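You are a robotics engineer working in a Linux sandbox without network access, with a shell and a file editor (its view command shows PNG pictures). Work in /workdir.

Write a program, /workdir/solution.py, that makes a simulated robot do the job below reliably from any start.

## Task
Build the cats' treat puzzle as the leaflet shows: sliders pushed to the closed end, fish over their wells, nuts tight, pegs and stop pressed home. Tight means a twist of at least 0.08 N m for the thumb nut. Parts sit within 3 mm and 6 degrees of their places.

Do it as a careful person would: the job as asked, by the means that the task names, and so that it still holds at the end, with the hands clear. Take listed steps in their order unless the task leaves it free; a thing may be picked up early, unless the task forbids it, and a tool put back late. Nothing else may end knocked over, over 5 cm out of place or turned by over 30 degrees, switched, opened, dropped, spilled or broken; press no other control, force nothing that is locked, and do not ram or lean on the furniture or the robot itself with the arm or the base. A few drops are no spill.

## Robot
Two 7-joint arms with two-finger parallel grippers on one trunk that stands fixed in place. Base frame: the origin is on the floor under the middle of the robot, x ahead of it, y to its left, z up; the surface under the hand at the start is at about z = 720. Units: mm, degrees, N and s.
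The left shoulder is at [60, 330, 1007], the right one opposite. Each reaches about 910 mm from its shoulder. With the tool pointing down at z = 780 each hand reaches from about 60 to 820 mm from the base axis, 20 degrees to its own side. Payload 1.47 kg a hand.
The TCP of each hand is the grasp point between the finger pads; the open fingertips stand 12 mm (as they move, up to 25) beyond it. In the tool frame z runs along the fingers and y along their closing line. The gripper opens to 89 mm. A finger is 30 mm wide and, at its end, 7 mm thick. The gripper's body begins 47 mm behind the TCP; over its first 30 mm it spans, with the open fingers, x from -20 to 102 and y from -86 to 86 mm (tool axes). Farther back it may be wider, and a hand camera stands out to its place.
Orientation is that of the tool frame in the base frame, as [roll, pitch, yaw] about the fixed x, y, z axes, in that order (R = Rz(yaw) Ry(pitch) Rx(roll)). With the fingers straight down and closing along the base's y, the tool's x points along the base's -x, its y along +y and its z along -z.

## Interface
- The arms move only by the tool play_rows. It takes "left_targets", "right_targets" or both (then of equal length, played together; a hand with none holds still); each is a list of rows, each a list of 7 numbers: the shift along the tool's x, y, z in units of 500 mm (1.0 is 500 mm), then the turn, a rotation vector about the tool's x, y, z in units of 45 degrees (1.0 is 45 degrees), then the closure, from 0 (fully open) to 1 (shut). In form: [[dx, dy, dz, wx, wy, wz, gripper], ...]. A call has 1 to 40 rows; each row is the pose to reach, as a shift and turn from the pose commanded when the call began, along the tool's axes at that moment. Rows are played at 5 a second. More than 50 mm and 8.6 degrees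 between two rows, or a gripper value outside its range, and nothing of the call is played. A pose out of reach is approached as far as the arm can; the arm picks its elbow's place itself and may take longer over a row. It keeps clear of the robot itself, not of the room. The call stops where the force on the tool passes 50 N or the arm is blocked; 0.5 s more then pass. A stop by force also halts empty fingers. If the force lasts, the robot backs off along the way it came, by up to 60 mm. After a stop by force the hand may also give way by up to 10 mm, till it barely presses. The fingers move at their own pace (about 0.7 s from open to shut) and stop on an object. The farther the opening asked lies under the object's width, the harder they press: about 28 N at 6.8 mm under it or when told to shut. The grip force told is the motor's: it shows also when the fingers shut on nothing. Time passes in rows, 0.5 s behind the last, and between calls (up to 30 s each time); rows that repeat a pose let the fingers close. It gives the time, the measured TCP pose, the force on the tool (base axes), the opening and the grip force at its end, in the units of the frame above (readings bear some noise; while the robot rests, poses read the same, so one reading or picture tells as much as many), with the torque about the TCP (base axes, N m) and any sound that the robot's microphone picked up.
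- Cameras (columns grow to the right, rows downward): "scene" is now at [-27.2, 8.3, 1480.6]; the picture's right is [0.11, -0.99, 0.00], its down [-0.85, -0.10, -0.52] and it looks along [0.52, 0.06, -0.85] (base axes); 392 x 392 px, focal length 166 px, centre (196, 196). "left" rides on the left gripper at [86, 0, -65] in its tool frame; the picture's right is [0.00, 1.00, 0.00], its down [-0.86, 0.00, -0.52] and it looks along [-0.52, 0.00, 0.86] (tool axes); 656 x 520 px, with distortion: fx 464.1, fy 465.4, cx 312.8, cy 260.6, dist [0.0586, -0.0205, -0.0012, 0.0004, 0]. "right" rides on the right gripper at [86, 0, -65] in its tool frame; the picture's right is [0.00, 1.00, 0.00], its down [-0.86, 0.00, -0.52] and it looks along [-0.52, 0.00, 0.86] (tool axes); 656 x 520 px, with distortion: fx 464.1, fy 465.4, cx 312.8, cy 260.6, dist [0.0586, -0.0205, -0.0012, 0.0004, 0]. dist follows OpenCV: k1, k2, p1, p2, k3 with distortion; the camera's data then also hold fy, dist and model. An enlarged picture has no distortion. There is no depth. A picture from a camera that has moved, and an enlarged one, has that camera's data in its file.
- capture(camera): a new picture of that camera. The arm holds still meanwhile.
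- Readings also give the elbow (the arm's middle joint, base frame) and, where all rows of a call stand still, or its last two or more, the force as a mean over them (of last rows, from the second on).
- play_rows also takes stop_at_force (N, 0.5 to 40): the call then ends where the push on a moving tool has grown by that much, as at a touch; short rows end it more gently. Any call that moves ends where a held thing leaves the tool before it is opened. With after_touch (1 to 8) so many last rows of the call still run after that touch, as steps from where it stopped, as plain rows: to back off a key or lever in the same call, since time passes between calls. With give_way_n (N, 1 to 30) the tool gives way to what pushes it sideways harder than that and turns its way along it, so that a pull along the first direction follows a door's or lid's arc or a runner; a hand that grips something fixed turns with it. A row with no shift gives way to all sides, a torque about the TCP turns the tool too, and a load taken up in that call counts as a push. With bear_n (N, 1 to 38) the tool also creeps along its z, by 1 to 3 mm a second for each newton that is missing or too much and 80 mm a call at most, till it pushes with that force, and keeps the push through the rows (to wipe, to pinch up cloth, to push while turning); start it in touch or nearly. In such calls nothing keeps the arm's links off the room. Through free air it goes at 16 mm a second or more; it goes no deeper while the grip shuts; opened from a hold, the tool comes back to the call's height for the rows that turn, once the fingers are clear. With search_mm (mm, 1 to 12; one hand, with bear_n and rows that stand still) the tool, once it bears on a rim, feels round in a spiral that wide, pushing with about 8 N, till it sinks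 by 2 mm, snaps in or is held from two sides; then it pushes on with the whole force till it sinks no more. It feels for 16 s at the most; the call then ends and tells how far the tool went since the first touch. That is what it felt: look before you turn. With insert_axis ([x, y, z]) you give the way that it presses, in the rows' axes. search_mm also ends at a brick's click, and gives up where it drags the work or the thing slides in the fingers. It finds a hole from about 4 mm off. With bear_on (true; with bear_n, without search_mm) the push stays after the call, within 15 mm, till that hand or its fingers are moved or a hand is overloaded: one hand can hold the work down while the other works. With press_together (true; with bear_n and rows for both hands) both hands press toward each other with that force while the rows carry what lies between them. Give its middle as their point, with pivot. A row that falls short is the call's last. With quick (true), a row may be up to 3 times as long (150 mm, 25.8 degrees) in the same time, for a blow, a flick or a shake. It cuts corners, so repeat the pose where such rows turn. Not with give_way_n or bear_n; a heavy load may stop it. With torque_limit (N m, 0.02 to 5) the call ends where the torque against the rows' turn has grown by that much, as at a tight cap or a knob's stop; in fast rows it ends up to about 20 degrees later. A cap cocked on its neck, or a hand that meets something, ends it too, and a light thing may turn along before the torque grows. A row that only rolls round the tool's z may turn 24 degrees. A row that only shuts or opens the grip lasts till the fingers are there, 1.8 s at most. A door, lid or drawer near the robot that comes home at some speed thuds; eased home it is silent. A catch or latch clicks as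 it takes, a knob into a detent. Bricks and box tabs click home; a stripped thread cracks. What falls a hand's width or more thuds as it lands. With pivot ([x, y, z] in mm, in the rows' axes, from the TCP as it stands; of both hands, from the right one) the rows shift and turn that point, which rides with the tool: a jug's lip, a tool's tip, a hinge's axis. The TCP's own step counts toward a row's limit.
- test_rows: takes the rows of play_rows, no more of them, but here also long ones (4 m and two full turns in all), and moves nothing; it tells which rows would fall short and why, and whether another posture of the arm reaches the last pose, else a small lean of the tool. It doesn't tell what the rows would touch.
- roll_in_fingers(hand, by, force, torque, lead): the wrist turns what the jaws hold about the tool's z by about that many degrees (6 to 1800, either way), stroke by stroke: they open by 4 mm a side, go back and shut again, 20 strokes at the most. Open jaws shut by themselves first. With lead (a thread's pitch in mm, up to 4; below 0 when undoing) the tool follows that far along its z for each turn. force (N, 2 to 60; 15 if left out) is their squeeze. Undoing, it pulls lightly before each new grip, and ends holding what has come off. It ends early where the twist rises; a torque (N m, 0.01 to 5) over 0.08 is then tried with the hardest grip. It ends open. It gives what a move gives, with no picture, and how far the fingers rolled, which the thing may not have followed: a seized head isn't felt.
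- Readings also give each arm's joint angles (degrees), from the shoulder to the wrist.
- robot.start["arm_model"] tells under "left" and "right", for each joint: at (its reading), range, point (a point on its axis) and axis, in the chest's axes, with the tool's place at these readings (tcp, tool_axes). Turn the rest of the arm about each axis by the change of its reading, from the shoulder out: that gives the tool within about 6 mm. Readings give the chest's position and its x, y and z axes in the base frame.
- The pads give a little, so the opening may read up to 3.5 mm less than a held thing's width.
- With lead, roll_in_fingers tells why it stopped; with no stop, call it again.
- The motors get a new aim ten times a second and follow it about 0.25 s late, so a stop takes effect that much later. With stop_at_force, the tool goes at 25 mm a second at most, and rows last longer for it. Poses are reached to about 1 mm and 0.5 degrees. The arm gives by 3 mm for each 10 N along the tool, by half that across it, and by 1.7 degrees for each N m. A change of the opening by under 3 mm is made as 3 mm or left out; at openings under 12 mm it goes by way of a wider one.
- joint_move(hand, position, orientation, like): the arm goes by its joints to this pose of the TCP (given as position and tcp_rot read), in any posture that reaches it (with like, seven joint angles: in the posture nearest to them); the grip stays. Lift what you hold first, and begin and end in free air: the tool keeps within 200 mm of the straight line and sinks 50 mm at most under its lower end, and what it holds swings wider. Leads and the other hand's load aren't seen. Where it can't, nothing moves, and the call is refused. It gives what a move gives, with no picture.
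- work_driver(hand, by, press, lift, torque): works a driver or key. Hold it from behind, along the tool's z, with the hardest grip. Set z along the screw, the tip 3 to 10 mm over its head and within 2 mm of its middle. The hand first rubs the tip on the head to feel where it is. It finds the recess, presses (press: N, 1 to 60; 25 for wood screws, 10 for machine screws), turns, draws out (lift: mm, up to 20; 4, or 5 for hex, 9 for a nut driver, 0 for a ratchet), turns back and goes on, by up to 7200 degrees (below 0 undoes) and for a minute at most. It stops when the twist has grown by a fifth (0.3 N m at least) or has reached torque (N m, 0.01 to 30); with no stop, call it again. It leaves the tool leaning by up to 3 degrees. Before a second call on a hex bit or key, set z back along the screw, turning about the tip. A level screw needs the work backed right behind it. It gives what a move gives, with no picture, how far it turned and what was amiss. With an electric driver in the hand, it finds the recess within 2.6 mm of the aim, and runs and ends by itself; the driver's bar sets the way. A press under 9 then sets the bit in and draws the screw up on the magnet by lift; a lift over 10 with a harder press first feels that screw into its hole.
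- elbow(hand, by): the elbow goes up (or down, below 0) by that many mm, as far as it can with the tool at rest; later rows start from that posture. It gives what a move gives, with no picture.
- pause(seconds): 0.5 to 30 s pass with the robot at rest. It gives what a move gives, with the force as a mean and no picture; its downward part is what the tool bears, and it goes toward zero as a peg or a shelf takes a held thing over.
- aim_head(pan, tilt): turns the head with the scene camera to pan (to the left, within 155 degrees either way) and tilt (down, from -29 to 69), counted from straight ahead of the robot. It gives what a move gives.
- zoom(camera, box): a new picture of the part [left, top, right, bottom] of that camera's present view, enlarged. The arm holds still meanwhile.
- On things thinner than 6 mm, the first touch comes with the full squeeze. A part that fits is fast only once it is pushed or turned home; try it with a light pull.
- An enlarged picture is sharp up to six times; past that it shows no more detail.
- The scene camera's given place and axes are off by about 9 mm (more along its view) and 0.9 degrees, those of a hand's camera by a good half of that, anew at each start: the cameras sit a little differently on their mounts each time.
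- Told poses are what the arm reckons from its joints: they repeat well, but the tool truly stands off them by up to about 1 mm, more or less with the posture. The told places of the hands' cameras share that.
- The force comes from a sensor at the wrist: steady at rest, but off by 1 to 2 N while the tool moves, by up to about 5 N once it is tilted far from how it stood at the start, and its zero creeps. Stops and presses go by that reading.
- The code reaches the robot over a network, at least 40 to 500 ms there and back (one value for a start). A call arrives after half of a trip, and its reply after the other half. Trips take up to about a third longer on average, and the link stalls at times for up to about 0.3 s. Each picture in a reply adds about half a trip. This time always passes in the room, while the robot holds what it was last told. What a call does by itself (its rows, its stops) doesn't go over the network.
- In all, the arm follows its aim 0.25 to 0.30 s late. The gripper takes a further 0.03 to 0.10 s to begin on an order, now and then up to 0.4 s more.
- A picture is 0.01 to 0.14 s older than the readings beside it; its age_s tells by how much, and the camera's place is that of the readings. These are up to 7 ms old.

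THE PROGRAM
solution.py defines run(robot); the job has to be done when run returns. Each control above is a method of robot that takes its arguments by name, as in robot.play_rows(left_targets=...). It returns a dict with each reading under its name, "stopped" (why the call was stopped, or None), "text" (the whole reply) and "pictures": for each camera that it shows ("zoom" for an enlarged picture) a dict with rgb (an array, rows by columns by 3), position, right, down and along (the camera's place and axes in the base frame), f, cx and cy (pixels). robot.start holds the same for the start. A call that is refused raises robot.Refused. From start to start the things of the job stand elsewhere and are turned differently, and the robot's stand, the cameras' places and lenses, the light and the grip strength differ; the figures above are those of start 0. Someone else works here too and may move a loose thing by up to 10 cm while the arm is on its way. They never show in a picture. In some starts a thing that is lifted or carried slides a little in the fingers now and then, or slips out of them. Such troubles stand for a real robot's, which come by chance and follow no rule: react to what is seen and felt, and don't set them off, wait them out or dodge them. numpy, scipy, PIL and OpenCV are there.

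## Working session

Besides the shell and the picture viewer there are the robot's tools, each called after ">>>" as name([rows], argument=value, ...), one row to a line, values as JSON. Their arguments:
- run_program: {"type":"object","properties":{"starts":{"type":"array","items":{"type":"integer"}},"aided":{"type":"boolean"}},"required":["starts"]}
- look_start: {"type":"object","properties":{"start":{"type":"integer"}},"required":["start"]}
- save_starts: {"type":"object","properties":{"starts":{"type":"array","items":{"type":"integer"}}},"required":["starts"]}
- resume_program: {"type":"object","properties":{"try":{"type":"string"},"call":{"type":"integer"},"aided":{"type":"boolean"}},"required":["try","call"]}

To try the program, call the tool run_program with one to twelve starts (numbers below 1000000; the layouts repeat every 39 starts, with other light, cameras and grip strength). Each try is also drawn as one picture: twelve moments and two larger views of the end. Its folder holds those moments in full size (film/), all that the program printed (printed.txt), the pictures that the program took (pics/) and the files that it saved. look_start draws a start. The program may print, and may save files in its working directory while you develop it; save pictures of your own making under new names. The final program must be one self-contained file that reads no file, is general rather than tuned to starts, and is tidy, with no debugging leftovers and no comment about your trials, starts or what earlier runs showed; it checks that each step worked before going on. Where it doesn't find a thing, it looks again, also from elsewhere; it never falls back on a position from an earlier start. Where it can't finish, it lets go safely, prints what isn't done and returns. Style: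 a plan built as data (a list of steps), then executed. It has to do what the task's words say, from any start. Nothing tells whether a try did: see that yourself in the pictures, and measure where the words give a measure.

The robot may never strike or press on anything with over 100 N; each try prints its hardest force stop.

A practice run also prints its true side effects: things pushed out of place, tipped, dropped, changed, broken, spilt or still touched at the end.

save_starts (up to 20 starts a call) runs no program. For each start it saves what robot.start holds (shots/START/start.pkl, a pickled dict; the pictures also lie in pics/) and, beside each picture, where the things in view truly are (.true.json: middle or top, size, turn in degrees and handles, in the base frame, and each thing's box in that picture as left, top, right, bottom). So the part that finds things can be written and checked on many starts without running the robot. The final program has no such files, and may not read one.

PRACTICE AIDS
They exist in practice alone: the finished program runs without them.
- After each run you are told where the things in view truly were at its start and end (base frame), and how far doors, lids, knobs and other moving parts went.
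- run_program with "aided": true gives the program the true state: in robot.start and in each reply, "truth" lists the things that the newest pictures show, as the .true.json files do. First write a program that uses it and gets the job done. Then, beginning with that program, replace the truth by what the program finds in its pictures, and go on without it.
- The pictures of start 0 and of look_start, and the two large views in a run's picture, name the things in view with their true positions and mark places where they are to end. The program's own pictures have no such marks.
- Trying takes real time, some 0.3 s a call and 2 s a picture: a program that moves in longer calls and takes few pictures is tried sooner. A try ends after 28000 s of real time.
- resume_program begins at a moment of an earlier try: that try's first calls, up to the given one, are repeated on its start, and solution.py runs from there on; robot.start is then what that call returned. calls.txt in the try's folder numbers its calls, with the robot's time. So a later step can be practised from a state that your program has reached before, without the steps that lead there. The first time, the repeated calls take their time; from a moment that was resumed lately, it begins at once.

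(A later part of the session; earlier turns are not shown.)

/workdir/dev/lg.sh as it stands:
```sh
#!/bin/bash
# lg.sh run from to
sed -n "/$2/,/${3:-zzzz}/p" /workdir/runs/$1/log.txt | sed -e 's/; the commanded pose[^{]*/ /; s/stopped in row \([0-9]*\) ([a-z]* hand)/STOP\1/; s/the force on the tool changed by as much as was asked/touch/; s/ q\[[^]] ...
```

```bash
cd /workdir && W=260 dev/lg.sh 012_start8 '== peg 1 pressed' '== teal cup'
```

```text
== peg 1 pressed home t=1114 real=4608
#399 t1116 play r n2  p[556.8,-95.0,866.1] f[0.6,-0.4,-0.4] w0.0  
#401 t1119 play r n11  p[672.1,-36.0,895.8] f[0.2,-0.6,-0.3] w0.0  
#402 t1121 play r n3  p[671.5,-36.0,832.9] f[0.6,-0.1,-0.4] w0.0  
#403 capture right
edges wood q0.86 [0.7 1.9 0. ] yaw 0.07
#404 t1122 play r n1  p[671.9,-33.9,821.4] f[0.2,-0.5,-1.0] w0.0  
#405 t1126 play r n18 {'F': 20} p[675.0,-31.3,816.0] f[-0.2,-0.3,0.4] w0.0 STOP13: touch 
>>    pressed 20 2.5 
#406 t1129 play r n16 {'F': 30} p[680.0,-28.6,816.3] f[-0.9,-1.1,2.4] w0.0 STOP14: touch 
>>    pressed 30 2.8 
#407 t1133 play r n16 {'F': 40} p[682.1,-26.8,816.9] f[-1.3,-1.1,3.9] w0.0 STOP16: touch 
>>    pressed 40 3.4 
#408 t1135 play r n1  p[681.9,-27.0,830.9] f[0.1,-0.5,0.0] w0.0  
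>> peg 1 pressed home: the right hand did not arrive: it fell short
#409 t1136 play r n1  p[682.0,-26.9,831.1] f[0.0,0.1,-0.2] w10.0  
#410 t1137 play r n3  p[681.2,-26.3,870.6] f[-0.1,-0.4,-0.8] w10.0  
#412 t1139 play r n1  p[671.0,-34.6,834.3] f[0.4,-0.5,-0.5] w0.0  
#413 capture right
edges wood q0.86 [0.1 0.1 0. ] yaw 0.04
#414 t1141 play r n1  p[671.8,-34.2,822.6] f[0.5,-0.2,-1.0] w0.0  
#415 t1144 play r n19 {'F': 20} p[674.8,-32.3,817.1] f[0.0,-0.4,1.1] w0.0 STOP13: touch 
>>    pressed 20 3.6 
#416 t1148 play r n16 {'F': 30} p[682.8,-27.4,816.8] f[-1.3,-1.3,3.2] w0.0 STOP16: touch 
>>    pressed 30 3.3 
#417 t1152 play r n16 {'F': 40} p[682.3,-27.2,788.6] f[0.4,-0.1,1.5] w0.0 STOP15: the force on the tool passed its limit at 50 N (the readings are from after the stop) {'stops so far': '1,the hardest at 50 N'}
>>    pressed 40 -24.9 
#418 t1153 play r n3  p[679.9,-29.0,832.0] f[0.7,-0.6,-0.6] w0.0  {'stops so far': '1,the hardest at 50 N'}
== peg 2 pressed home t=1153 real=4850
#420 t1155 play r n2  p[671.5,-81.4,838.2] f[0.5,-0.5,-0.2] w0.0  {'stops so far': '1,the hardest at 50 N'}
#421 t1156 play r n1  p[671.9,-80.8,834.0] f[0.5,-0.4,-0.3] w0.0  {'stops so far': '1,the hardest at 50 N'}
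#422 capture right
edges wood q0.75 [-0.1  0.2  0. ] yaw -0.03
#423 t1158 play r n1  p[671.2,-80.7,822.1] f[0.7,-0.5,-0.3] w0.0  {'stops so far': '1,the hardest at 50 N'}
#424 t1161 play r n19 {'F': 20} p[676.0,-78.8,816.0] f[-0.6,-0.8,0.7] w0.0 STOP14: touch {'stops so far': '1,the hardest at 50 N'}
>>    pressed 20 2.5 
#425 t1165 play r n16 {'F': 30} p[681.5,-76.3,816.5] f[-1.9,-0.7,2.6] w0.0 STOP15: touch {'stops so far': '1,the hardest at 50 N'}
>>    pressed 30 3.0 
#426 t1169 play r n16 {'F': 40} p[682.4,-74.5,816.4] f[-1.9,-0.5,3.7] w0.0 STOP16: touch {'stops so far': '1,the hardest at 50 N'}
>>    pressed 40 2.9 
#427 t1170 play r n1  p[681.3,-77.0,832.0] f[0.3,-0.3,0.2] w0.0  {'stops so far': '1,the hardest at 50 N'}
== peg 3 pressed home t=1170 real=4982
#429 t1172 play r n3  p[621.7,-33.6,836.1] f[0.8,-0.4,-0.5] w0.0  {'stops so far': '1,the hardest at 50 N'}
#430 capture right
edges wood q0.88 [ 0.5 -0.2  0. ] yaw 0.03
#431 t1173 play r n1  p[622.6,-33.3,822.3] f[0.3,-0.2,-0.5] w0.0  {'stops so far': '1,the hardest at 50 N'}
#432 t1176 play r n19 {'F': 20} p[625.8,-32.7,817.1] f[-0.3,-1.1,0.9] w0.0 STOP12: touch {'stops so far': '1,the hardest at 50 N'}
>>    pressed 20 3.6 
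#433 t1180 play r n16 {'F': 30} p[638.3,-27.8,816.3] f[0.6,-0.4,1.6] w0.0 STOP16: touch {'stops so far': '1,the hardest at 50 N'}
>>    pressed 30 2.8 
#434 t1184 play r n16 {'F': 40} p[639.0,-27.1,788.9] f[-3.4,-2.5,7.0] w0.0  {'stops so far': '1,the hardest at 50 N'}
>>    pressed 40 -24.6 
#435 t1186 play r n3  p[637.2,-27.9,832.2] f[0.6,-0.7,-0.2] w0.0  {'stops so far': '1,the hardest at 50 N'}
>> peg 3 pressed home: the right hand did not arrive: it fell short
#436 t1187 play r n1  p[637.1,-28.3,832.1] f[0.2,-0.5,-0.4] w10.0  {'stops so far': '1,the hardest at 50 N'}
#437 t1188 play r n2  p[636.7,-29.0,871.4] f[0.4,-0.1,-0.9] w10.0  {'stops so far': '1,the hardest at 50 N'}
#439 t1190 play r n2  p[621.6,-34.2,833.4] f[0.2,-0.2,-0.5] w0.0  {'stops so far': '1,the hardest at 50 N'}
#440 capture right
edges wood q0.88 [-0.2  0.1  0. ] yaw 0.01
#441 t1192 play r n1  p[622.0,-33.9,822.1] f[0.8,-0.5,-0.4] w0.0  {'stops so far': '1,the hardest at 50 N'}
#442 t1196 play r n19 {'F': 20} p[621.8,-33.0,788.6] f[-2.0,-0.9,3.9] w0.0  {'stops so far': '1,the hardest at 50 N'}
>>    pressed 20 -24.9 
#443 t1197 play r n1 {'F': 30} p[621.8,-33.0,788.6] f[-2.6,-0.8,6.3] w0.0  {'stops so far': '1,the hardest at 50 N'}
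>>    pressed 30 -24.9 
#444 t1198 play r n1 {'F': 40} p[621.9,-33.0,788.6] f[-1.8,-0.6,4.0] w0.0  {'stops so far': '1,the hardest at 50 N'}
>>    pressed 40 -24.9 
#445 t1200 play r n3  p[621.7,-33.7,833.9] f[0.6,-0.6,-1.0] w0.0  {'stops so far': '1,the hardest at 50 N'}
== peg 4 pressed home t=1200 real=5190
#447 t1201 play r n2  p[622.0,-80.8,835.9] f[0.6,-0.3,-1.0] w0.0  {'stops so far': '1,the hardest at 50 N'}
#448 capture right
edges wood q0.83 [-0.1 -0.1  0. ] yaw -0.06
#449 t1203 play r n1  p[621.5,-81.0,821.7] f[0.1,-0.1,-1.0] w0.0  {'stops so far': '1,the hardest at 50 N'}
#450 t1206 play r n19 {'F': 20} p[624.3,-78.3,816.8] f[-0.6,-0.8,1.5] w0.0 STOP12: touch {'stops so far': '1,the hardest at 50 N'}
>>    pressed 20 3.3 
#451 t1210 play r n16 {'F': 30} p[637.3,-70.5,812.9] f[0.5,-0.6,-0.7] w0.0 STOP16: touch {'stops so far': '1,the hardest at 50 N'}
>>    pressed 30 -0.6 
#452 t1214 play r n14 {'F': 40} p[640.3,-70.3,786.6] f[0.3,0.0,-0.9] w0.0  {'stops so far': '1,the hardest at 50 N'}
>>    pressed 40 -26.9 
#453 t1216 play r n3  p[636.4,-71.3,834.5] f[0.3,-0.7,-1.0] w0.0  {'stops so far': '1,the hardest at 50 N'}
>> peg 4 pressed home: the right hand did not arrive: it fell short
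#454 t1217 play r n1  p[636.8,-71.0,834.2] f[0.2,-0.5,-0.5] w10.0  {'stops so far': '1,the hardest at 50 N'}
#455 t1218 play r n2  p[636.4,-71.4,874.2] f[0.3,-0.7,-0.8] w10.0  {'stops so far': '1,the hardest at 50 N'}
#457 t1220 play r n2  p[621.7,-80.7,833.0] f[0.5,-0.6,-0.6] w0.0  {'stops so far': '1,the hardest at 50 N'}
#458 capture right
edges wood q0.85 [ 0. -0.  0.] yaw -0.00
#459 t1221 play r n1  p[621.8,-80.8,821.8] f[0.5,0.0,-0.3] w0.0  {'stops so far': '1,the hardest at 50 N'}
#460 t1226 play r n19 {'F': 20} p[622.1,-81.6,786.4] f[0.1,-0.9,1.3] w0.0  {'stops so far': '1,the hardest at 50 N'}
>>    pressed 20 -27.1 
#461 t1227 play r n1 {'F': 30} p[621.9,-81.4,786.4] f[0.5,-0.6,1.4] w0.0  {'stops so far': '1,the hardest at 50 N'}
>>    pressed 30 -27.1 
#462 t1228 play r n1 {'F': 40} p[621.9,-81.4,786.4] f[0.7,-0.3,1.5] w0.0  {'stops so far': '1,the hardest at 50 N'}
>>    pressed 40 -27.1 
#463 t1229 play r n3  p[621.5,-80.7,832.9] f[0.9,-0.1,-0.8] w0.0  {'stops so far': '1,the hardest at 50 N'}
== peg 5 pressed home t=1229 real=5397
#465 t1231 play r n2  p[571.8,-32.7,835.5] f[0.5,-0.4,-0.7] w0.0  {'stops so far': '1,the hardest at 50 N'}
#466 capture right
edges wood q0.84 [-0.2 -0.1  0. ] yaw 0.02
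#467 t1232 play r n1  p[571.8,-33.9,821.9] f[0.3,-0.2,-0.6] w0.0  {'stops so far': '1,the hardest at 50 N'}
#468 t1236 play r n19 {'F': 20} p[575.3,-31.6,817.3] f[-0.5,-1.3,1.6] w0.0 STOP12: touch {'stops so far': '1,the hardest at 50 N'}
>>    pressed 20 3.8 
#469 t1240 play r n16 {'F': 30} p[587.6,-22.6,814.1] f[0.4,-0.7,-0.2] w0.0 STOP16: touch {'heard': 'snap','stops so far': '1,the hardest at 50 N'}
>>    pressed 30 0.6 snap
#470 t1241 play r n1  p[586.7,-23.1,833.7] f[0.5,-0.5,-0.6] w0.0  {'stops so far': '1,the hardest at 50 N'}
>> peg 5 pressed home: the right hand did not arrive: it fell short
#471 t1242 play r n1  p[586.8,-23.1,833.7] f[0.5,-0.2,-0.7] w10.0  {'stops so far': '1,the hardest at 50 N'}
#472 t1243 play r n2  p[586.2,-23.5,873.5] f[0.2,-0.5,-0.9] w10.0  {'stops so far': '1,the hardest at 50 N'}
#474 t1245 play r n2  p[571.7,-33.8,833.0] f[0.5,-0.5,-0.6] w0.0  {'stops so far': '1,the hardest at 50 N'}
#475 capture right
edges wood q0.86 [0.1 0.2 0. ] yaw -0.02
#476 t1246 play r n1  p[572.1,-33.1,821.9] f[0.4,-0.4,-0.7] w0.0  {'stops so far': '1,the hardest at 50 N'}
#477 t1250 play r n19 {'F': 20} p[572.7,-32.6,812.0] f[0.5,-0.4,0.0] w0.0 STOP13: touch {'stops so far': '1,the hardest at 50 N'}
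>>    pressed 20 -1.5 
#478 t1253 play r n14 {'F': 30} p[573.8,-32.6,812.3] f[0.2,-0.5,1.4] w0.0 STOP11: touch {'stops so far': '1,the hardest at 50 N'}
>>    pressed 30 -1.2 
#479 t1256 play r n14 {'F': 40} p[575.3,-32.4,812.4] f[-1.0,-1.4,2.2] w0.0 STOP14: touch {'stops so far': '1,the hardest at 50 N'}
>>    pressed 40 -1.1 
#480 t1258 play r n2  p[574.1,-32.1,832.0] f[0.5,0.0,-0.4] w0.0  {'stops so far': '1,the hardest at 50 N'}
== peg 6 pressed home t=1258 real=5647
#482 t1260 play r n2  p[571.5,-80.5,836.1] f[0.6,-0.1,-0.8] w0.0  {'stops so far': '1,the hardest at 50 N'}
#483 capture right
edges wood q0.87 [-0.1 -0.   0. ] yaw 0.02
#484 t1261 play r n1  p[571.3,-80.7,822.2] f[0.9,-0.4,-0.6] w0.0  {'stops so far': '1,the hardest at 50 N'}
#485 t1264 play r n19 {'F': 20} p[574.1,-78.7,816.7] f[-0.3,-1.2,1.2] w0.0 STOP12: touch {'stops so far': '1,the hardest at 50 N'}
>>    pressed 20 3.2 
#486 t1268 play r n16 {'F': 30} p[581.1,-75.0,816.6] f[-2.0,-1.0,3.6] w0.0 STOP13: touch {'stops so far': '1,the hardest at 50 N'}
>>    pressed 30 3.1 
#487 t1272 play r n16 {'F': 40} p[582.6,-74.2,784.7] f[0.4,-0.3,-0.6] w0.0  {'stops so far': '1,the hardest at 50 N'}
>>    pressed 40 -28.8 
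#488 t1273 play r n3  p[580.5,-75.5,832.6] f[0.6,-0.2,-0.8] w0.0  {'stops so far': '1,the hardest at 50 N'}
== teal cup into its recess t=1273 real=5794
```

```bash
cd /workdir && W=260 dev/lg.sh 012_start8 '== peg 1 into' '== peg 3 into'; W=260 dev/lg.sh 012_start10 '== peg 4 into' '== peg 5 into' | head -30
```

```text
== peg 1 into its hole t=700 real=2729
choose peg [ 596.2 -380.9  728. ] q0.71 right board cost 3.4 lean 60 goal [672.  -36.6 741. ]
#207 t711 play l n40  p[299.6,556.9,1009.2] f[0.1,-0.5,0.1] w35.2  
#208 t712 play l n2  p[279.7,559.9,1010.0] f[-0.1,-0.9,0.3] w35.2  
#210 t717 play r n18  p[607.0,-390.5,806.6] f[0.4,0.1,-0.6] w29.5  
#211 capture right
seen q0.86 [ 0.5 -0.4  0. ] turn 0.3
#212 t719 play r n1  p[606.6,-390.0,775.3] f[0.0,0.0,-1.0] w29.5  
#213 t721 play r n5 {'F': 8} p[606.7,-390.3,750.8] f[-0.3,-0.3,-0.8] w29.5  
#214 t722 play r n1  p[606.7,-390.4,750.9] f[0.0,-0.6,-0.2] w15.2  
#215 t724 play r n4  p[606.6,-389.9,830.1] f[0.1,-0.3,-0.9] w15.2  
#217 t730 play r n27  p[652.8,-49.1,839.2] f[-0.4,-0.6,-0.8] w15.2  
#218 t732 play r n2  p[652.0,-47.9,795.0] f[0.3,-0.6,-0.8] w15.2  
#219 capture right
held q0.82/0.82 [-1.8  1.   0.  -0.3  1.4  0. ] true-est [ 1.7 -0.8 -0.6]
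edges wood q0.70 [-1.9  1.2  0. ] yaw 0.03
#220 t733 play r n1  p[651.4,-47.3,794.3] f[0.6,-0.3,-0.4] w15.2  
#221 t736 play r n12 {'F': 8} p[653.1,-46.5,781.1] f[1.5,0.8,-0.6] w15.2 STOP12: touch 
>>    above 3.5
#222 t738 play r n1  p[651.6,-47.8,781.4] f[0.3,-0.5,-0.4] w26.0  
#223 t739 play r n3  p[651.4,-47.5,836.3] f[0.6,-0.6,-0.1] w26.0  
#224 capture right
edges wood q0.78 [ 0.3 -1.   0. ] yaw -0.00
>>    inspect 0.67 0.61 [-1.2  1.   6.2  0.   0.  -0. ]
== peg 2 into its hole t=739 real=2830
choose peg [ 779.2 -411.1  728. ] q0.79 right board cost 1.4 lean 60 goal [670.  -83.4 741. ]
#226 t751 play r n40  p[771.5,-421.1,827.5] f[0.1,-0.3,-0.7] w30.0  
#227 t752 play r n1  p[771.6,-421.5,806.3] f[0.1,-0.7,-1.0] w30.0  
#228 capture right
seen q0.86 [ 0.2 -1.5  0. ] turn 0.1
#229 t755 play r n1  p[772.5,-423.1,777.0] f[0.2,-0.6,-0.3] w30.0  
#230 t758 play r n6 {'F': 8} p[771.1,-422.6,750.5] f[-0.2,-0.4,-0.7] w30.0  
#231 t759 play r n1  p[771.2,-422.6,750.8] f[-0.1,-0.3,-0.5] w15.2  
#232 t761 play r n4  p[771.0,-422.8,826.0] f[-0.1,-0.4,-1.0] w15.2  
#234 t769 play r n36  p[647.8,-89.9,816.4] f[0.1,-0.7,-0.5] w15.2  
#235 t771 join r n0  p[648.0,-88.7,817.5] f[0.2,-0.5,-0.2] w15.2  
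#236 t772 play r n1  p[647.7,-88.9,794.7] f[0.3,-0.6,-0.6] w15.2  
#237 capture right
held q0.85/0.85 [-0.7  1.1  0.4 -0.1  1.   0. ] true-est [ 0.8 -0.9 -0.1]
edges wood q0.70 [-0.1  1.5  0. ] yaw -0.01
#238 t773 play r n1  p[648.6,-89.3,794.2] f[-0.1,-0.7,0.2] w15.2  
#239 t776 play r n12 {'F': 8} p[649.0,-88.8,782.1] f[0.8,-0.9,0.4] w15.2 STOP11: touch 
#240 t794 play r n3 {'bear_n': 9,'search_mm': 4,'insert_axis': [-0.87,0.0,0.49]} p[647.6,-86.5,776.2] f[4.1,-3.6,4.3] w15.2  {'the right tool went since the first touch': [-1.4,2.3,-5.9]}
#241 t795 play r n3 {'F': 8} p[647.4,-86.7,776.0] f[0.4,-0.8,0.5] w15.2 STOP3: touch 
>>    above -0.3
#242 t796 play r n1  p[647.4,-86.8,775.8] f[0.4,-0.6,-0.7] w26.0  
#243 t798 play r n3  p[646.7,-86.7,830.5] f[0.3,-0.8,-0.6] w26.0  
#244 capture right
edges wood q0.74 [-0.2 -0.8  0. ] yaw 0.02
>>    inspect 0.72 0.65 [-1.5  0.5  0.3  0.   0.  -0. ]
== peg 3 into its hole t=798 real=3119
== peg 4 into its hole t=795 real=3041
choose peg [ 536.7 -342.5  728. ] q0.70 right board cost 2.7 lean 60 goal [590.5 -32.4 741. ]
#276 t801 play l n23  p[278.7,558.4,1010.7] f[0.0,-0.1,-0.4] w26.0  
#278 t805 play r n17  p[549.1,-343.4,806.1] f[0.8,-0.1,0.4] w30.0  
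#279 capture right
seen q0.86 [ 0.9 -0.6  0. ] turn 0.4
#280 t807 play r n1  p[551.1,-343.1,775.5] f[1.2,0.2,0.7] w30.0  
#281 t808 play r n5 {'F': 8} p[550.6,-344.7,751.0] f[0.7,0.2,0.4] w30.0  
#282 t810 play r n1  p[550.5,-344.7,751.1] f[0.7,0.0,0.6] w15.2  
#283 t811 play r n4  p[550.4,-344.5,826.7] f[0.5,-0.2,-0.2] w15.2  
#285 t815 play r n15  p[570.2,-45.0,898.0] f[-0.4,-0.1,-0.3] w15.2  
#286 t817 play r n5  p[571.4,-43.2,800.4] f[-1.4,0.2,8.9] w15.2  
#287 capture right
held q0.75/0.75 [-2.   0.9  0.8  0.3  2.7 -0. ] true-est [ 0.7  0.1 -1.6]
edges wood q0.81 [0.2 0.2 0. ] yaw 0.14
#288 t818 play r n1  p[570.9,-43.3,799.2] f[-1.8,0.6,9.2] w15.2  
#289 t820 play r n15 {'F': 8} p[573.1,-41.8,796.4] f[-0.5,0.0,1.2] w15.2 STOP6: touch 
#290 t832 play r n3 {'bear_n': 9,'search_mm': 4,'insert_axis': [-0.89,-0.0,0.46]} p[565.8,-37.7,788.9] f[-1.0,0.7,0.7] w14.8 STOP3: it sank and bears again,or is held from two sides {'the right tool went since the first touch': [-8.2,3.4,-7.4]}
#291 t834 play r n10 {'F': 8} p[566.4,-36.0,781.5] f[-1.7,1.2,2.4] w14.8 STOP8: touch 
>> peg 4 into its hole: the peg does not go in
#292 t835 play r n1  p[566.7,-38.4,794.9] f[-0.7,-0.1,0.0] w14.8  
#293 t836 play r n4  p[565.7,-38.5,871.2] f[-0.5,0.3,0.4] w14.8  
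#295 t840 play r n15  p[548.7,-344.4,837.8] f[0.7,0.6,-0.3] w14.8  
#296 t841 play r n4  p[549.7,-345.0,757.9] f[0.5,0.1,0.1] w14.8  
#297 capture right
held q0.36/0.90 [-3.6 -0.   3.6 -0.1  8.2 -0. ] true-est [-1.1 -0.3 -0.3]
#298 t845 play r n2  p[542.4,-343.9,761.8] f[0.6,0.4,-0.1] w14.8  
#299 t847 play r n9 {'F': 3} p[542.3,-343.9,752.1] f[0.4,0.1,0.4] w14.8 STOP7: touch 
#300 t848 play r n1  p[542.2,-343.9,752.0] f[0.4,0.2,0.2] w26.0  
#301 t849 play r n3  p[542.2,-343.8,806.5] f[0.4,0.2,-0.1] w26.0  
```

```bash
cd /workdir && W=250 dev/lg.sh 012_start1 '== peg 3 into' '== peg 4 into' | sed "s/{'stops so far[^}]*}//"
```

```text
== peg 3 into its hole t=788 real=2923
choose peg [ 619.4 -165.   728. ] q1.07 right board cost 13.0 lean 60 goal [585.3 183.7 741. ]
#262 t793 play r n1  p[527.3,217.8,861.8] f[0.0,-0.9,-0.3] w29.9  
#264 t798 play r n22  p[608.9,-157.9,817.8] f[-0.1,-0.8,-0.4] w29.9  
#265 t801 join r n0  p[609.0,-158.2,816.5] f[0.2,-0.8,-0.2] w29.9  
#266 t802 play r n1  p[608.1,-157.9,805.9] f[0.1,-0.8,-0.3] w29.9  
#267 capture right
seen q0.82 [-0.8 -0.   0. ] turn 0.1
#268 t804 play r n1  p[608.1,-157.6,776.1] f[0.0,-0.7,-0.2] w29.9  
#269 t806 play r n5 {'F': 8} p[607.5,-157.6,750.6] f[0.2,-0.9,-0.3] w29.9  
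#270 t807 play r n1  p[607.5,-157.5,750.6] f[0.1,-1.0,-0.1] w15.2  
#271 t809 play r n3  p[607.5,-157.2,811.9] f[0.2,-0.5,-0.7] w15.2  
#273 t814 play r n22  p[568.2,169.1,839.8] f[0.3,-1.1,-0.4] w15.2  
#274 t816 join r n0  p[568.1,169.1,838.3] f[0.6,-1.5,-0.2] w15.2  
#275 t817 play r n2  p[567.9,169.9,796.2] f[0.3,-0.9,-0.3] w15.2  
#276 capture right
held q0.84/0.84 [-2.5 -0.5 -0.5 -0.   0.8  0. ] true-est [ 1.   1.4 -1.3]
edges wood q0.89 [0.1 0.2 0. ] yaw 0.04
#277 t819 play r n1  p[568.9,171.0,795.3] f[0.1,-1.3,-0.2] w15.2  
#278 t822 play r n12 {'F': 8} p[569.9,171.6,783.6] f[1.1,0.3,-1.1] w15.2 STOP12: touch 
#279 t839 play r n3 {'bear_n': 9,'search_mm': 4,'insert_axis': [-0.87,0.0,0.49]} p[571.2,170.8,778.2] f[-3.1,-0.2,8.1] w15.2  {'the right tool went since the first touch': [1.4,-0.9,-4.8]}
#280 t841 play r n4 {'F': 8} p[571.4,171.5,777.6] f[-4.4,-1.5,14.1] w15.2  
>>    above -0.4
#281 t843 play r n1  p[571.3,171.5,777.5] f[0.1,-1.2,-0.2] w26.0  
#282 t844 play r n3  p[572.4,168.0,818.5] f[0.2,-1.1,-0.3] w26.0  
>> peg 3 into its hole: the right hand did not arrive: it fell short
#283 t845 play r n1  p[572.6,168.1,819.2] f[0.1,-1.1,-0.3] w36.1  
#284 t847 play r n3  p[572.9,168.3,859.7] f[0.3,-1.0,-0.3] w36.1  
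choose peg [ 666.8 -121.4  728. ] q1.08 left table cost 10.7 lean 115 goal [730.  64. 728.]
#286 t859 play r n37  p[280.7,-560.7,1010.6] f[0.1,-0.7,-0.3] w36.1  
#287 t861 join r n0  p[280.8,-560.5,1010.1] f[-0.2,-0.8,-0.4] w36.1  
#289 t869 play l n35  p[665.2,-122.4,804.2] f[-0.4,-0.2,-0.5] w29.7  
#290 capture left
seen q0.92 [0.2 1.2 0. ] turn 1.2
#291 t873 play l n1  p[667.1,-121.1,777.4] f[-0.1,-0.2,-0.7] w29.7  
#292 t876 play l n6 {'F': 8} p[667.4,-119.7,751.3] f[-0.3,-0.2,-0.5] w29.7  
#293 t877 play l n1  p[667.0,-120.1,751.1] f[-0.2,-0.4,-0.3] w15.6  
#294 t879 play l n3  p[666.6,-119.6,809.6] f[-0.4,-0.5,-0.8] w15.6  
#296 t882 play l n12  p[729.7,40.4,818.6] f[-0.3,-0.8,-0.6] w15.6  
#297 t884 play l n3  p[730.6,39.8,759.5] f[0.1,-0.8,-0.3] w15.6  
#298 capture left
held q0.90/0.90 [ 0.6 -0.1  0.1  0.3 -0.1  0. ] true-est [-0.4  0.5 -0.8]
#299 t885 play l n1  p[730.1,39.6,759.0] f[0.1,-0.6,-0.3] w15.6  
#300 t887 play l n7 {'F': 3} p[730.8,40.5,750.9] f[0.1,-0.4,0.2] w15.6 STOP7: touch 
#301 t889 play l n1  p[730.7,40.5,750.9] f[0.0,-0.4,-0.6] w26.4  
#302 t890 play l n3  p[730.0,39.8,805.5] f[0.0,-0.2,-0.7] w26.4  
choose peg [730.  40. 728.] q1.00 right board cost 3.5 lean 60 goal [585.3 183.8 741. ]
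#304 t896 play l n23  p[278.4,558.6,1009.7] f[-0.1,0.3,-0.2] w26.4  
#306 t903 play r n29  p[730.5,26.9,807.1] f[0.2,-1.1,0.2] w29.9  
#307 capture right
seen q0.87 [-1.9 -0.9  0. ] turn 0.1
#308 t906 play r n1  p[728.6,26.4,777.3] f[-0.2,-0.9,-0.1] w29.9  
#309 t908 play r n6 {'F': 8} p[727.3,25.7,750.5] f[-0.1,-0.9,0.0] w29.9  
#310 t910 play r n1  p[727.3,25.7,750.5] f[-0.1,-0.8,0.0] w14.7  
#311 t911 play r n3  p[727.2,25.3,820.3] f[0.0,-1.0,0.1] w14.7  
#313 t917 play r n21  p[567.2,169.5,856.2] f[0.3,-1.2,-0.3] w14.7  
#314 t919 join r n0  p[568.1,169.7,856.9] f[0.2,-1.2,-0.4] w14.7  
#315 t920 play r n3  p[570.0,172.4,809.6] f[-2.0,-2.0,15.9] w15.6  {'heard': 'snap'}
>> peg 3 into its hole: the right hand did not arrive: it fell short
#316 t921 play r n1  p[567.7,169.8,810.5] f[0.5,-0.2,1.6] w15.6  
#317 t923 play r n30 {'F': 3} p[567.9,169.8,810.4] f[0.3,-1.1,1.0] w15.6 STOP2: touch 
#318 t924 play r n1  p[567.8,169.9,810.4] f[0.2,-1.1,0.0] w25.5  
#319 t925 play r n3  p[568.1,169.7,849.9] f[0.2,-1.2,0.1] w25.5  
#321 t928 play r n6  p[564.7,164.0,988.9] f[-0.1,-1.0,-0.3] w88.9  
#322 capture right
#324 t933 play r n18  p[616.5,116.7,1018.4] f[-0.3,-0.8,0.2] w88.9  
#325 capture right
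#327 t942 play r n31  p[551.1,187.6,1027.9] f[0.2,-1.1,-0.3] w88.9  
#328 capture right
choose peg [558.4 159.5 758. ] q0.59 right board cost 6.7 lean 35 goal [585.3 183.8 741. ]
#330 t946 play r n11  p[538.3,138.9,949.9] f[-0.1,-1.1,-0.1] w88.9  
#331 capture right
>>    the peg needed a closer look
choose peg [558.7 159.5 758. ] q0.75 right board cost 6.7 lean 35 goal [585.3 183.8 741. ]
#333 t949 play r n5  p[546.5,148.1,833.5] f[0.1,-1.5,0.1] w29.9  
#334 capture right
seen q0.69 [-0.6 -0.5  0. ] turn 0.1
#335 t951 play r n1  p[545.9,147.7,803.9] f[0.1,-1.1,-0.2] w29.9  
#336 t953 play r n6 {'F': 8} p[546.6,147.6,779.1] f[0.3,-1.3,0.2] w29.9  
#337 t954 play r n1  p[546.5,147.5,778.9] f[0.2,-1.4,0.2] w14.7  
#338 t956 play r n5  p[546.0,147.4,882.6] f[0.3,-1.3,-0.1] w14.7  
#340 t961 play r n20  p[593.6,164.7,914.5] f[-0.1,-1.0,0.0] w14.7  
#341 t963 play r n5  p[596.9,167.9,813.6] f[-1.5,-2.7,16.1] w15.2  
>> peg 3 into its hole: the right hand did not arrive: it fell short
#342 t964 play r n1  p[594.4,166.0,813.7] f[0.3,-0.2,1.5] w15.2  
#343 t965 play r n30 {'F': 3} p[594.5,165.2,813.7] f[0.4,-0.5,1.3] w15.2 STOP2: touch 
#344 t966 play r n1  p[594.5,165.1,813.5] f[-0.1,-0.9,0.2] w25.3  
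#345 t968 play r n2  p[594.2,165.0,852.8] f[-0.2,-1.2,0.0] w25.3  
#347 t972 play r n18  p[564.4,163.5,988.7] f[0.0,-1.4,0.1] w88.9  
#348 capture right
#350 t978 play r n18  p[617.0,115.7,1019.4] f[-0.3,-0.9,0.1] w88.9  
#351 capture right
#353 t985 play r n30  p[551.8,187.3,1028.1] f[0.1,-1.0,0.1] w88.9  
#354 capture right
== peg 4 into its hole t=985 real=3644
```

```bash
cd /workdir && W=250 dev/lg.sh 012_start1 '== slider 2' '== slider 3' | head -24;  W=250 dev/lg.sh 012_start10 '== pink cup' '== lid on the teal' | sed "s/{'stops so far[^}]*}//" | head -24; grep -h "search_mm" -B1 -A2 runs/012_start*/log.txt | grep -v "^--" | sed -e 's/ q\[[^]]*\]//; s/stopped in row.*hand)//; s/the force on the tool changed.*//; s/, .insert_axis[^}]*//' | cut -c1-200
```

```text
== slider 2 to the closed end t=128 real=356
choose slider [ 480.2 -111.8  736. ] q1.03 left board cost 0.3 lean 0 goal [639.9 219.4 736. ]
#59 t138 play l n38  p[480.6,-111.7,817.8] f[0.1,-0.2,-0.5] w29.7  
#60 t140 join l n0  p[480.2,-111.7,817.8] f[0.1,-0.4,-0.3] w29.7  
#61 capture left
seen q0.89 [0.5 0.5 0. ] turn 0.4
#62 t142 play l n1  p[480.8,-111.2,787.0] f[-0.1,0.2,-1.0] w29.7  
#63 t144 play l n5 {'F': 8} p[481.0,-111.3,762.1] f[0.0,-0.2,-0.4] w29.7  
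#64 t146 play l n1  p[481.0,-111.1,762.1] f[-0.1,-0.1,-0.1] w16.1  
#65 t147 play l n2  p[480.7,-111.1,803.4] f[-0.1,0.1,-0.4] w5.5 STOP2: the held thing left the tool 
>> slider 2 to the closed end: the left hand did not arrive: STOP2: the held thing left the tool 
#66 t148 play l n1  p[480.8,-111.2,803.5] f[-0.3,0.1,-0.5] w15.6  
#67 t150 play l n3  p[480.9,-111.1,844.0] f[-0.1,0.2,-0.7] w15.6  
#69 t153 play l n13  p[460.2,-90.6,969.3] f[-0.2,-0.4,-0.7] w88.9  
#70 capture left
choose slider [ 480.5 -111.5  736. ] q1.07 left board cost 0.3 lean 0 goal [639.9 219.4 736. ]
#72 t158 play l n13  p[480.8,-111.4,816.4] f[0.0,0.0,-0.6] w30.4  
#73 capture left
seen q0.89 [0.  0.6 0. ] turn 0.1
#74 t161 play l n1  p[480.2,-110.6,787.2] f[-0.1,0.2,-0.6] w30.4  
#75 t163 play l n5 {'F': 8} p[480.1,-110.5,761.7] f[0.2,-0.3,-0.6] w30.4  
#76 t164 play l n1  p[480.3,-110.7,762.1] f[0.4,-0.4,-0.3] w16.1  
#77 t166 play l n3  p[480.2,-110.5,814.9] f[0.1,0.1,-0.7] w16.1  
#79 t170 play l n16  p[639.5,219.7,810.2] f[0.2,-0.1,-0.6] w16.1  
== pink cup into its recess t=1176 real=5148
choose pink cup [719.1 505.3 736. ] q0.77 left board cost 0.6 lean 0 goal [636.4  80.9 736. ]
#508 t1186 play l n40  p[720.7,496.1,815.3] f[-0.1,-0.5,-0.7] w59.6  
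#509 t1187 play l n1  p[720.3,505.5,814.5] f[-0.2,-0.6,-0.7] w59.6  
#510 capture left
seen q0.93 [-0.1 -0.6  0. ] turn 0.0
#511 t1189 play l n1  p[719.8,505.2,785.6] f[0.2,-0.4,-0.5] w59.6  
#512 t1191 play l n6 {'F': 8} p[718.8,504.1,759.1] f[-0.1,-0.6,-0.7] w59.6  
#513 t1193 play l n1  p[719.3,504.5,761.3] f[0.1,-0.5,1.5] w44.4  
#514 t1194 play l n2  p[719.0,504.6,802.2] f[0.0,-0.9,-0.7] w35.6  
#516 t1194 play l n15  p[719.1,504.6,802.4] f[-0.4,-0.4,-0.6] w33.6 STOP1: the held thing left the tool 
>> pink cup into its recess: the left hand did not arrive: STOP1: the held thing left the tool 
#517 t1195 play l n1  p[719.1,504.6,802.5] f[0.1,-0.4,-0.8] w43.6  
#518 t1196 play l n3  p[719.0,504.1,842.4] f[-0.3,-0.3,-0.9] w43.6  
#520 t1202 play l n23  p[690.8,497.8,969.2] f[-0.3,-0.7,-1.0] w88.8  
#521 capture left
choose pink cup [719.8 503.8 736. ] q1.05 left board cost 0.6 lean 0 goal [636.4  80.9 736. ]
#523 t1208 play l n26  p[720.1,503.1,815.1] f[0.1,-0.4,-0.7] w60.0  
#524 capture left
seen q0.94 [-0.2  0.5  0. ] turn 0.0
#525 t1210 play l n1  p[719.7,504.8,785.2] f[0.2,-0.4,-0.8] w60.0  
#526 t1213 play l n6 {'F': 8} p[719.9,505.1,759.0] f[0.2,-0.4,-0.7] w60.0  
#527 t1214 play l n1  p[720.0,505.1,759.0] f[0.1,-0.4,-0.6] w44.4  
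#528 t1216 play l n2  p[719.2,504.3,800.7] f[-0.1,-0.6,-1.4] w44.4  
   #172 t345 play l n12 {'stop_at_force': 5.0} p[548.9, -34.6, 796.6] f[-0.1, -2.0, -0.4] w23.1 : 
   #173 t353 play l n3 {'bear_n': 9, 'search_mm': 4} p[545.3, -33.7, 795.9] f[-0.3, -1.3, -0.1] w23.1 : it sank and bears again, or is held from two sides; the commanded pose is now the measured one {
   #174 t355 play l n7 {'stop_at_force': 5.0} p[545.2, -33.7, 795.9] f[-0.3, -0.6, -0.1] w23.1 : 
>> nut 1 tight: the nut does not go in
   #278 t822 play r n12 {'stop_at_force': 8} p[569.9, 171.6, 783.6] f[1.1, 0.3, -1.1] w15.2 : 
   #279 t839 play r n3 {'bear_n': 9, 'search_mm': 4} p[571.2, 170.8, 778.2] f[-3.1, -0.2, 8.1] w15.2  {'the right tool went since the first touch': [1.4, -0.9, -4.8]}
   #280 t841 play r n4 {'stop_at_force': 8} p[571.4, 171.5, 777.6] f[-4.4, -1.5, 14.1] w15.2  
>>    above -0.4
   #388 t1060 play r n12 {'stop_at_force': 8} p[471.0, 249.3, 790.3] f[0.0, -1.1, 0.3] w14.7 : 
   #389 t1067 play r n3 {'bear_n': 9, 'search_mm': 4} p[474.9, 246.6, 785.3] f[0.5, -0.2, -0.3] w14.7 : it sank and bears again, or is held from two sides; the commanded pose is now the measured one {
   #390 t1068 play r n5 {'stop_at_force': 8} p[474.9, 246.8, 785.2] f[0.1, -0.6, 0.2] w14.7 : 
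>>    above 3.5
   #676 t1512 play l n14 {'stop_at_force': 5.0} p[472.5, -10.0, 801.5] f[-0.6, 0.3, -0.7] w45.5 : 
   #677 t1523 play l n3 {'bear_n': 9, 'search_mm': 4} p[472.2, -8.6, 788.8] f[-0.5, 0.4, 0.2] w45.1 : it sank and bears again, or is held from two sides; the commanded pose is now the measured one {'t
   #678 t1524 play l n3 {'stop_at_force': 5.0} p[472.9, -9.0, 788.8] f[-0.4, 0.1, -0.3] w45.1 : 
>>    above -1.4
   #697 t1556 play l n14 {'stop_at_force': 5.0} p[479.5, 59.9, 790.1] f[-0.5, 0.1, -0.8] w45.5 : 
   #698 t1562 play l n3 {'bear_n': 9, 'search_mm': 4} p[477.6, 58.7, 776.6] f[-0.4, 0.0, 0.1] w45.5 : it sank and bears again, or is held from two sides; the commanded pose is now the measured one {'t
   #699 t1564 play l n3 {'stop_at_force': 5.0} p[478.0, 58.5, 776.5] f[-0.1, 0.0, -0.5] w45.5 : 
>>    above -1.2
   #717 t1595 play r n15 {'stop_at_force': 5.0} p[486.4, 130.2, 787.9] f[-0.2, -1.1, 0.1] w44.9 : 
   #718 t1605 play r n3 {'bear_n': 9, 'search_mm': 4} p[484.9, 126.3, 776.0] f[-0.9, -0.5, 0.1] w44.9 : it sank and bears again, or is held from two sides; the commanded pose is now the measured one {
   #719 t1606 play r n4 {'stop_at_force': 5.0} p[485.1, 126.5, 776.0] f[-0.7, -0.7, 0.5] w44.9 : 
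>>    above 1.3
   #769 t1690 play l n10 {'stop_at_force': 5.0} p[487.1, 126.3, 804.8] f[-0.5, -0.1, 0.0] w15.6 : 
   #770 t1699 play l n3 {'bear_n': 9, 'search_mm': 4} p[484.7, 128.4, 797.8] f[-0.3, 0.3, 0.3] w15.2 : it sank and bears again, or is held from two sides; the commanded pose is now the measured one {'
   #771 t1701 play l n4 {'stop_at_force': 5.0} p[485.4, 127.8, 797.9] f[0.0, -0.2, 0.4] w15.2 : 
>>    above -2.3
   #58 t104 play r n15 {'stop_at_force': 5.0} p[495.5, -23.4, 791.0] f[0.1, 0.2, 0.3] w15.6 : 
   #59 t114 play r n3 {'bear_n': 9, 'search_mm': 4} p[493.4, -24.3, 775.9] f[0.1, 0.2, 0.7] w15.6 : it sank and bears again, or is held from two sides; the commanded pose is now the measured one {'the
   #60 t115 play r n3 {'stop_at_force': 5.0} p[493.6, -23.9, 775.8] f[-0.1, 0.3, 0.0] w15.6 : 
>>    above -2.1
   #78 t147 play r n15 {'stop_at_force': 5.0} p[495.3, -22.3, 791.4] f[0.0, 0.2, 0.2] w16.0 : 
   #79 t164 play r n3 {'bear_n': 9, 'search_mm': 4} p[499.8, -26.6, 786.9] f[2.7, 1.1, 6.7] w16.0  {'the right tool went since the first touch': [4.0, -5.0, -4.0]}
   #80 t166 play r n8 {'stop_at_force': 5.0} p[499.6, -26.5, 786.9] f[-0.3, 0.1, 0.8] w16.0 : 
>> slider 2 to the closed end: the slider does not go in
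   #208 t517 play l n12 {'stop_at_force': 5.0} p[563.5, 139.6, 793.0] f[-2.0, 1.1, -0.7] w24.8 : 
   #209 t524 play l n3 {'bear_n': 9, 'search_mm': 4} p[559.2, 139.5, 791.5] f[-0.1, 0.0, -0.1] w24.8 : it sank and bears again, or is held from two sides; the commanded pose is now the measured one {'
   #210 t525 play l n6 {'stop_at_force': 5.0} p[559.2, 139.5, 791.5] f[0.4, -0.2, -0.1] w24.8 : 
>>    above 5.8
   #232 t706 play r n12 {'stop_at_force': 8} p[622.3, 3.9, 783.7] f[0.3, 1.5, 0.0] w15.2 : 
   #233 t723 play r n3 {'bear_n': 9, 'search_mm': 4} p[624.1, 4.9, 777.7] f[1.6, 4.8, 3.6] w14.8  {'the right tool went since the first touch': [2.2, 1.3, -5.7]}
   #234 t724 play r n3 {'stop_at_force': 8} p[623.9, 4.8, 777.5] f[-0.9, 0.8, 0.6] w14.8 : 
>>    above -0.1
   #289 t820 play r n15 {'stop_at_force': 8} p[573.1, -41.8, 796.4] f[-0.5, 0.0, 1.2] w15.2 : 
   #290 t832 play r n3 {'bear_n': 9, 'search_mm': 4} p[565.8, -37.7, 788.9] f[-1.0, 0.7, 0.7] w14.8 : it sank and bears again, or is held from two sides; the commanded pose is now the measured one {'t
   #291 t834 play r n10 {'stop_at_force': 8} p[566.4, -36.0, 781.5] f[-1.7, 1.2, 2.4] w14.8 : 
>> peg 4 into its hole: the peg does not go in
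   #314 t866 play r n15 {'stop_at_force': 8} p[572.0, -40.7, 797.9] f[-0.5, 0.2, 0.2] w14.8 : 
   #315 t870 play r n3 {'bear_n': 9, 'search_mm': 4} p[566.0, -35.7, 783.9] f[-1.0, 0.6, 0.8] w14.8 : it sank and bears again, or is held from two sides; the commanded pose is now the measured one {'t
   #316 t871 play r n8 {'stop_at_force': 8} p[565.6, -35.6, 783.9] f[-1.6, 0.1, 1.4] w14.8 : 
>> peg 4 into its hole: the peg does not go in
   #339 t904 play r n15 {'stop_at_force': 8} p[572.8, -43.6, 799.5] f[-0.7, 0.2, 0.2] w14.8 : 
   #340 t912 play r n3 {'bear_n': 9, 'search_mm': 4} p[568.5, -39.3, 794.3] f[-0.6, 0.2, 0.6] w14.8 : it sank and bears again, or is held from two sides; the commanded pose is now the measured one {'t
   #341 t914 play r n12 {'stop_at_force': 8} p[567.7, -37.6, 786.1] f[-1.3, 1.0, 2.2] w14.8 : 
>> peg 4 into its hole: the peg does not go in
   #501 t1155 play l n14 {'stop_at_force': 5.0} p[635.6, 151.0, 789.3] f[-0.7, -1.4, -1.0] w45.6 : 
   #502 t1173 play l n3 {'bear_n': 9, 'search_mm': 4} p[636.3, 152.2, 776.5] f[-9.6, -4.4, 10.3] w44.8  {'the left tool went since the first touch': [0.8, 1.7, -0.8], 'stops so far': '1, the hardest a
   #503 t1174 play l n4 {'stop_at_force': 5.0} p[636.6, 152.2, 776.0] f[-2.5, -1.4, 0.0] w44.8 : 
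>>    above -3.0
   #567 t1277 play l n10 {'stop_at_force': 5.0} p[635.4, 148.7, 813.8] f[-0.1, -0.3, -0.2] w15.6 : 
   #568 t1285 play l n3 {'bear_n': 9, 'search_mm': 4} p[633.4, 149.2, 807.7] f[-0.2, -0.5, -0.5] w15.6 : it sank and bears again, or is held from two sides; the commanded pose is now the measured one 
   #569 t1286 play l n3 {'stop_at_force': 5.0} p[633.8, 149.0, 806.8] f[0.2, -0.3, 0.1] w15.6 : 
>>    above -3.2
   #49 t99 play r n15 {'stop_at_force': 5.0} p[525.3, -73.0, 791.3] f[0.0, -0.2, 0.2] w15.5 : 
   #50 t110 play r n3 {'bear_n': 9, 'search_mm': 4} p[523.9, -73.9, 776.4] f[0.3, 0.1, 0.8] w15.5 : it sank and bears again, or is held from two sides; the commanded pose is now the measured one {'the
   #51 t111 play r n3 {'stop_at_force': 5.0} p[523.8, -73.8, 776.4] f[-0.3, -0.4, 0.5] w15.5 : 
>>    above -2.2
   #87 t178 play r n15 {'stop_at_force': 5.0} p[525.2, -72.9, 791.1] f[-0.3, -0.3, -0.2] w16.0 : 
   #88 t196 play r n3 {'bear_n': 9, 'search_mm': 4} p[530.2, -75.1, 788.3] f[0.5, 2.1, 7.1] w16.0  {'the right tool went since the first touch': [4.3, -2.6, -2.9]}
   #89 t197 play r n9 {'stop_at_force': 5.0} p[530.0, -75.2, 788.3] f[-0.6, -0.4, 1.0] w16.0 : 
>> slider 3 to the closed end: the slider does not go in
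   #198 t541 play l n13 {'stop_at_force': 5.0} p[597.6, 87.9, 796.0] f[0.2, -0.5, 0.6] w23.2 : 
   #199 t558 play l n3 {'bear_n': 9, 'search_mm': 4} p[592.6, 89.6, 795.3] f[-5.8, -7.5, 8.7] w23.2  {'the left tool went since the first touch': [-5.0, 1.5, -0.8]}
   #200 t560 play l n7 {'stop_at_force': 5.0} p[592.6, 89.5, 795.3] f[-0.1, -0.6, 0.8] w23.2 : 
>>    above 6.3
   #239 t776 play r n12 {'stop_at_force': 8} p[649.0, -88.8, 782.1] f[0.8, -0.9, 0.4] w15.2 : 
   #240 t794 play r n3 {'bear_n': 9, 'search_mm': 4} p[647.6, -86.5, 776.2] f[4.1, -3.6, 4.3] w15.2  {'the right tool went since the first touch': [-1.4, 2.3, -5.9]}
   #241 t795 play r n3 {'stop_at_force': 8} p[647.4, -86.7, 776.0] f[0.4, -0.8, 0.5] w15.2 : 
>>    above -0.3
   #279 t862 play r n12 {'stop_at_force': 8} p[602.7, -46.1, 784.3] f[1.0, 0.5, 0.2] w15.2 : 
   #280 t880 play r n3 {'bear_n': 9, 'search_mm': 4} p[602.4, -44.1, 778.6] f[4.1, -3.3, 4.7] w15.2  {'the right tool went since the first touch': [0.0, 2.5, -5.7]}
   #281 t881 play r n4 {'stop_at_force': 8} p[602.4, -44.5, 778.2] f[0.9, -0.4, 0.6] w15.2 : 
>>    above 1.0
   #317 t938 play r n12 {'stop_at_force': 8} p[600.2, -87.9, 783.7] f[3.1, -0.1, -0.8] w14.8 : 
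   #318 t955 play r n3 {'bear_n': 9, 'search_mm': 4} p[601.3, -86.9, 778.6] f[-4.9, -2.0, 6.9] w15.2  {'the right tool went since the first touch': [1.7, 1.5, -5.2]}
   #319 t957 play r n4 {'stop_at_force': 8} p[602.2, -86.8, 778.3] f[-1.0, -0.5, 1.0] w15.2 : 
>>    above 0.8
   #355 t1014 play r n12 {'stop_at_force': 8} p[556.2, -50.3, 784.4] f[0.8, -0.2, -1.0] w14.8 : 
   #356 t1031 play r n3 {'bear_n': 9, 'search_mm': 4} p[556.7, -48.4, 779.0] f[2.3, -0.6, 5.5] w15.2  {'the right tool went since the first touch': [0.6, 1.9, -5.4]}
   #357 t1033 play r n4 {'stop_at_force': 8} p[556.8, -48.4, 779.1] f[3.4, 0.9, -0.2] w15.2 : 
>>    above 1.6
   #393 t1092 play r n11 {'stop_at_force': 8} p[555.5, -98.0, 783.5] f[1.8, 0.9, -0.9] w14.8 : 
   #394 t1110 play r n3 {'bear_n': 9, 'search_mm': 4} p[556.2, -96.2, 778.0] f[-3.3, -3.9, 7.9] w15.2  {'the right tool went since the first touch': [0.7, 1.8, -5.8]}
   #395 t1112 play r n4 {'stop_at_force': 8} p[557.1, -95.1, 777.5] f[0.9, -0.7, 0.1] w15.2 : 
>>    above 0.2
   #503 t1300 play l n15 {'stop_at_force': 5.0} p[668.1, 168.6, 802.4] f[-0.5, 0.0, 0.7] w45.5 : 
   #504 t1303 play l n3 {'bear_n': 9, 'search_mm': 4} p[667.8, 168.8, 789.4] f[-0.3, -0.2, 0.9] w45.5 : it sank and bears again, or is held from two sides; the commanded pose is now the measured one {
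   #505 t1305 play l n4 {'stop_at_force': 5.0} p[667.8, 168.9, 789.4] f[-0.2, -0.3, 0.7] w45.5 : 
>>    above -1.6
   #544 t1363 play l n14 {'stop_at_force': 5.0} p[667.8, 28.1, 787.6] f[0.3, 1.2, 1.3] w45.2 : 
   #545 t1366 play l n3 {'bear_n': 9, 'search_mm': 4} p[668.0, 28.9, 774.4] f[0.0, 0.2, 1.0] w45.2 : it sank and bears again, or is held from two sides; the commanded pose is now the measured one {'th
   #546 t1368 play l n3 {'stop_at_force': 5.0} p[668.1, 28.9, 774.4] f[-0.3, 0.0, 1.0] w45.2 : 
>>    above -1.4
```

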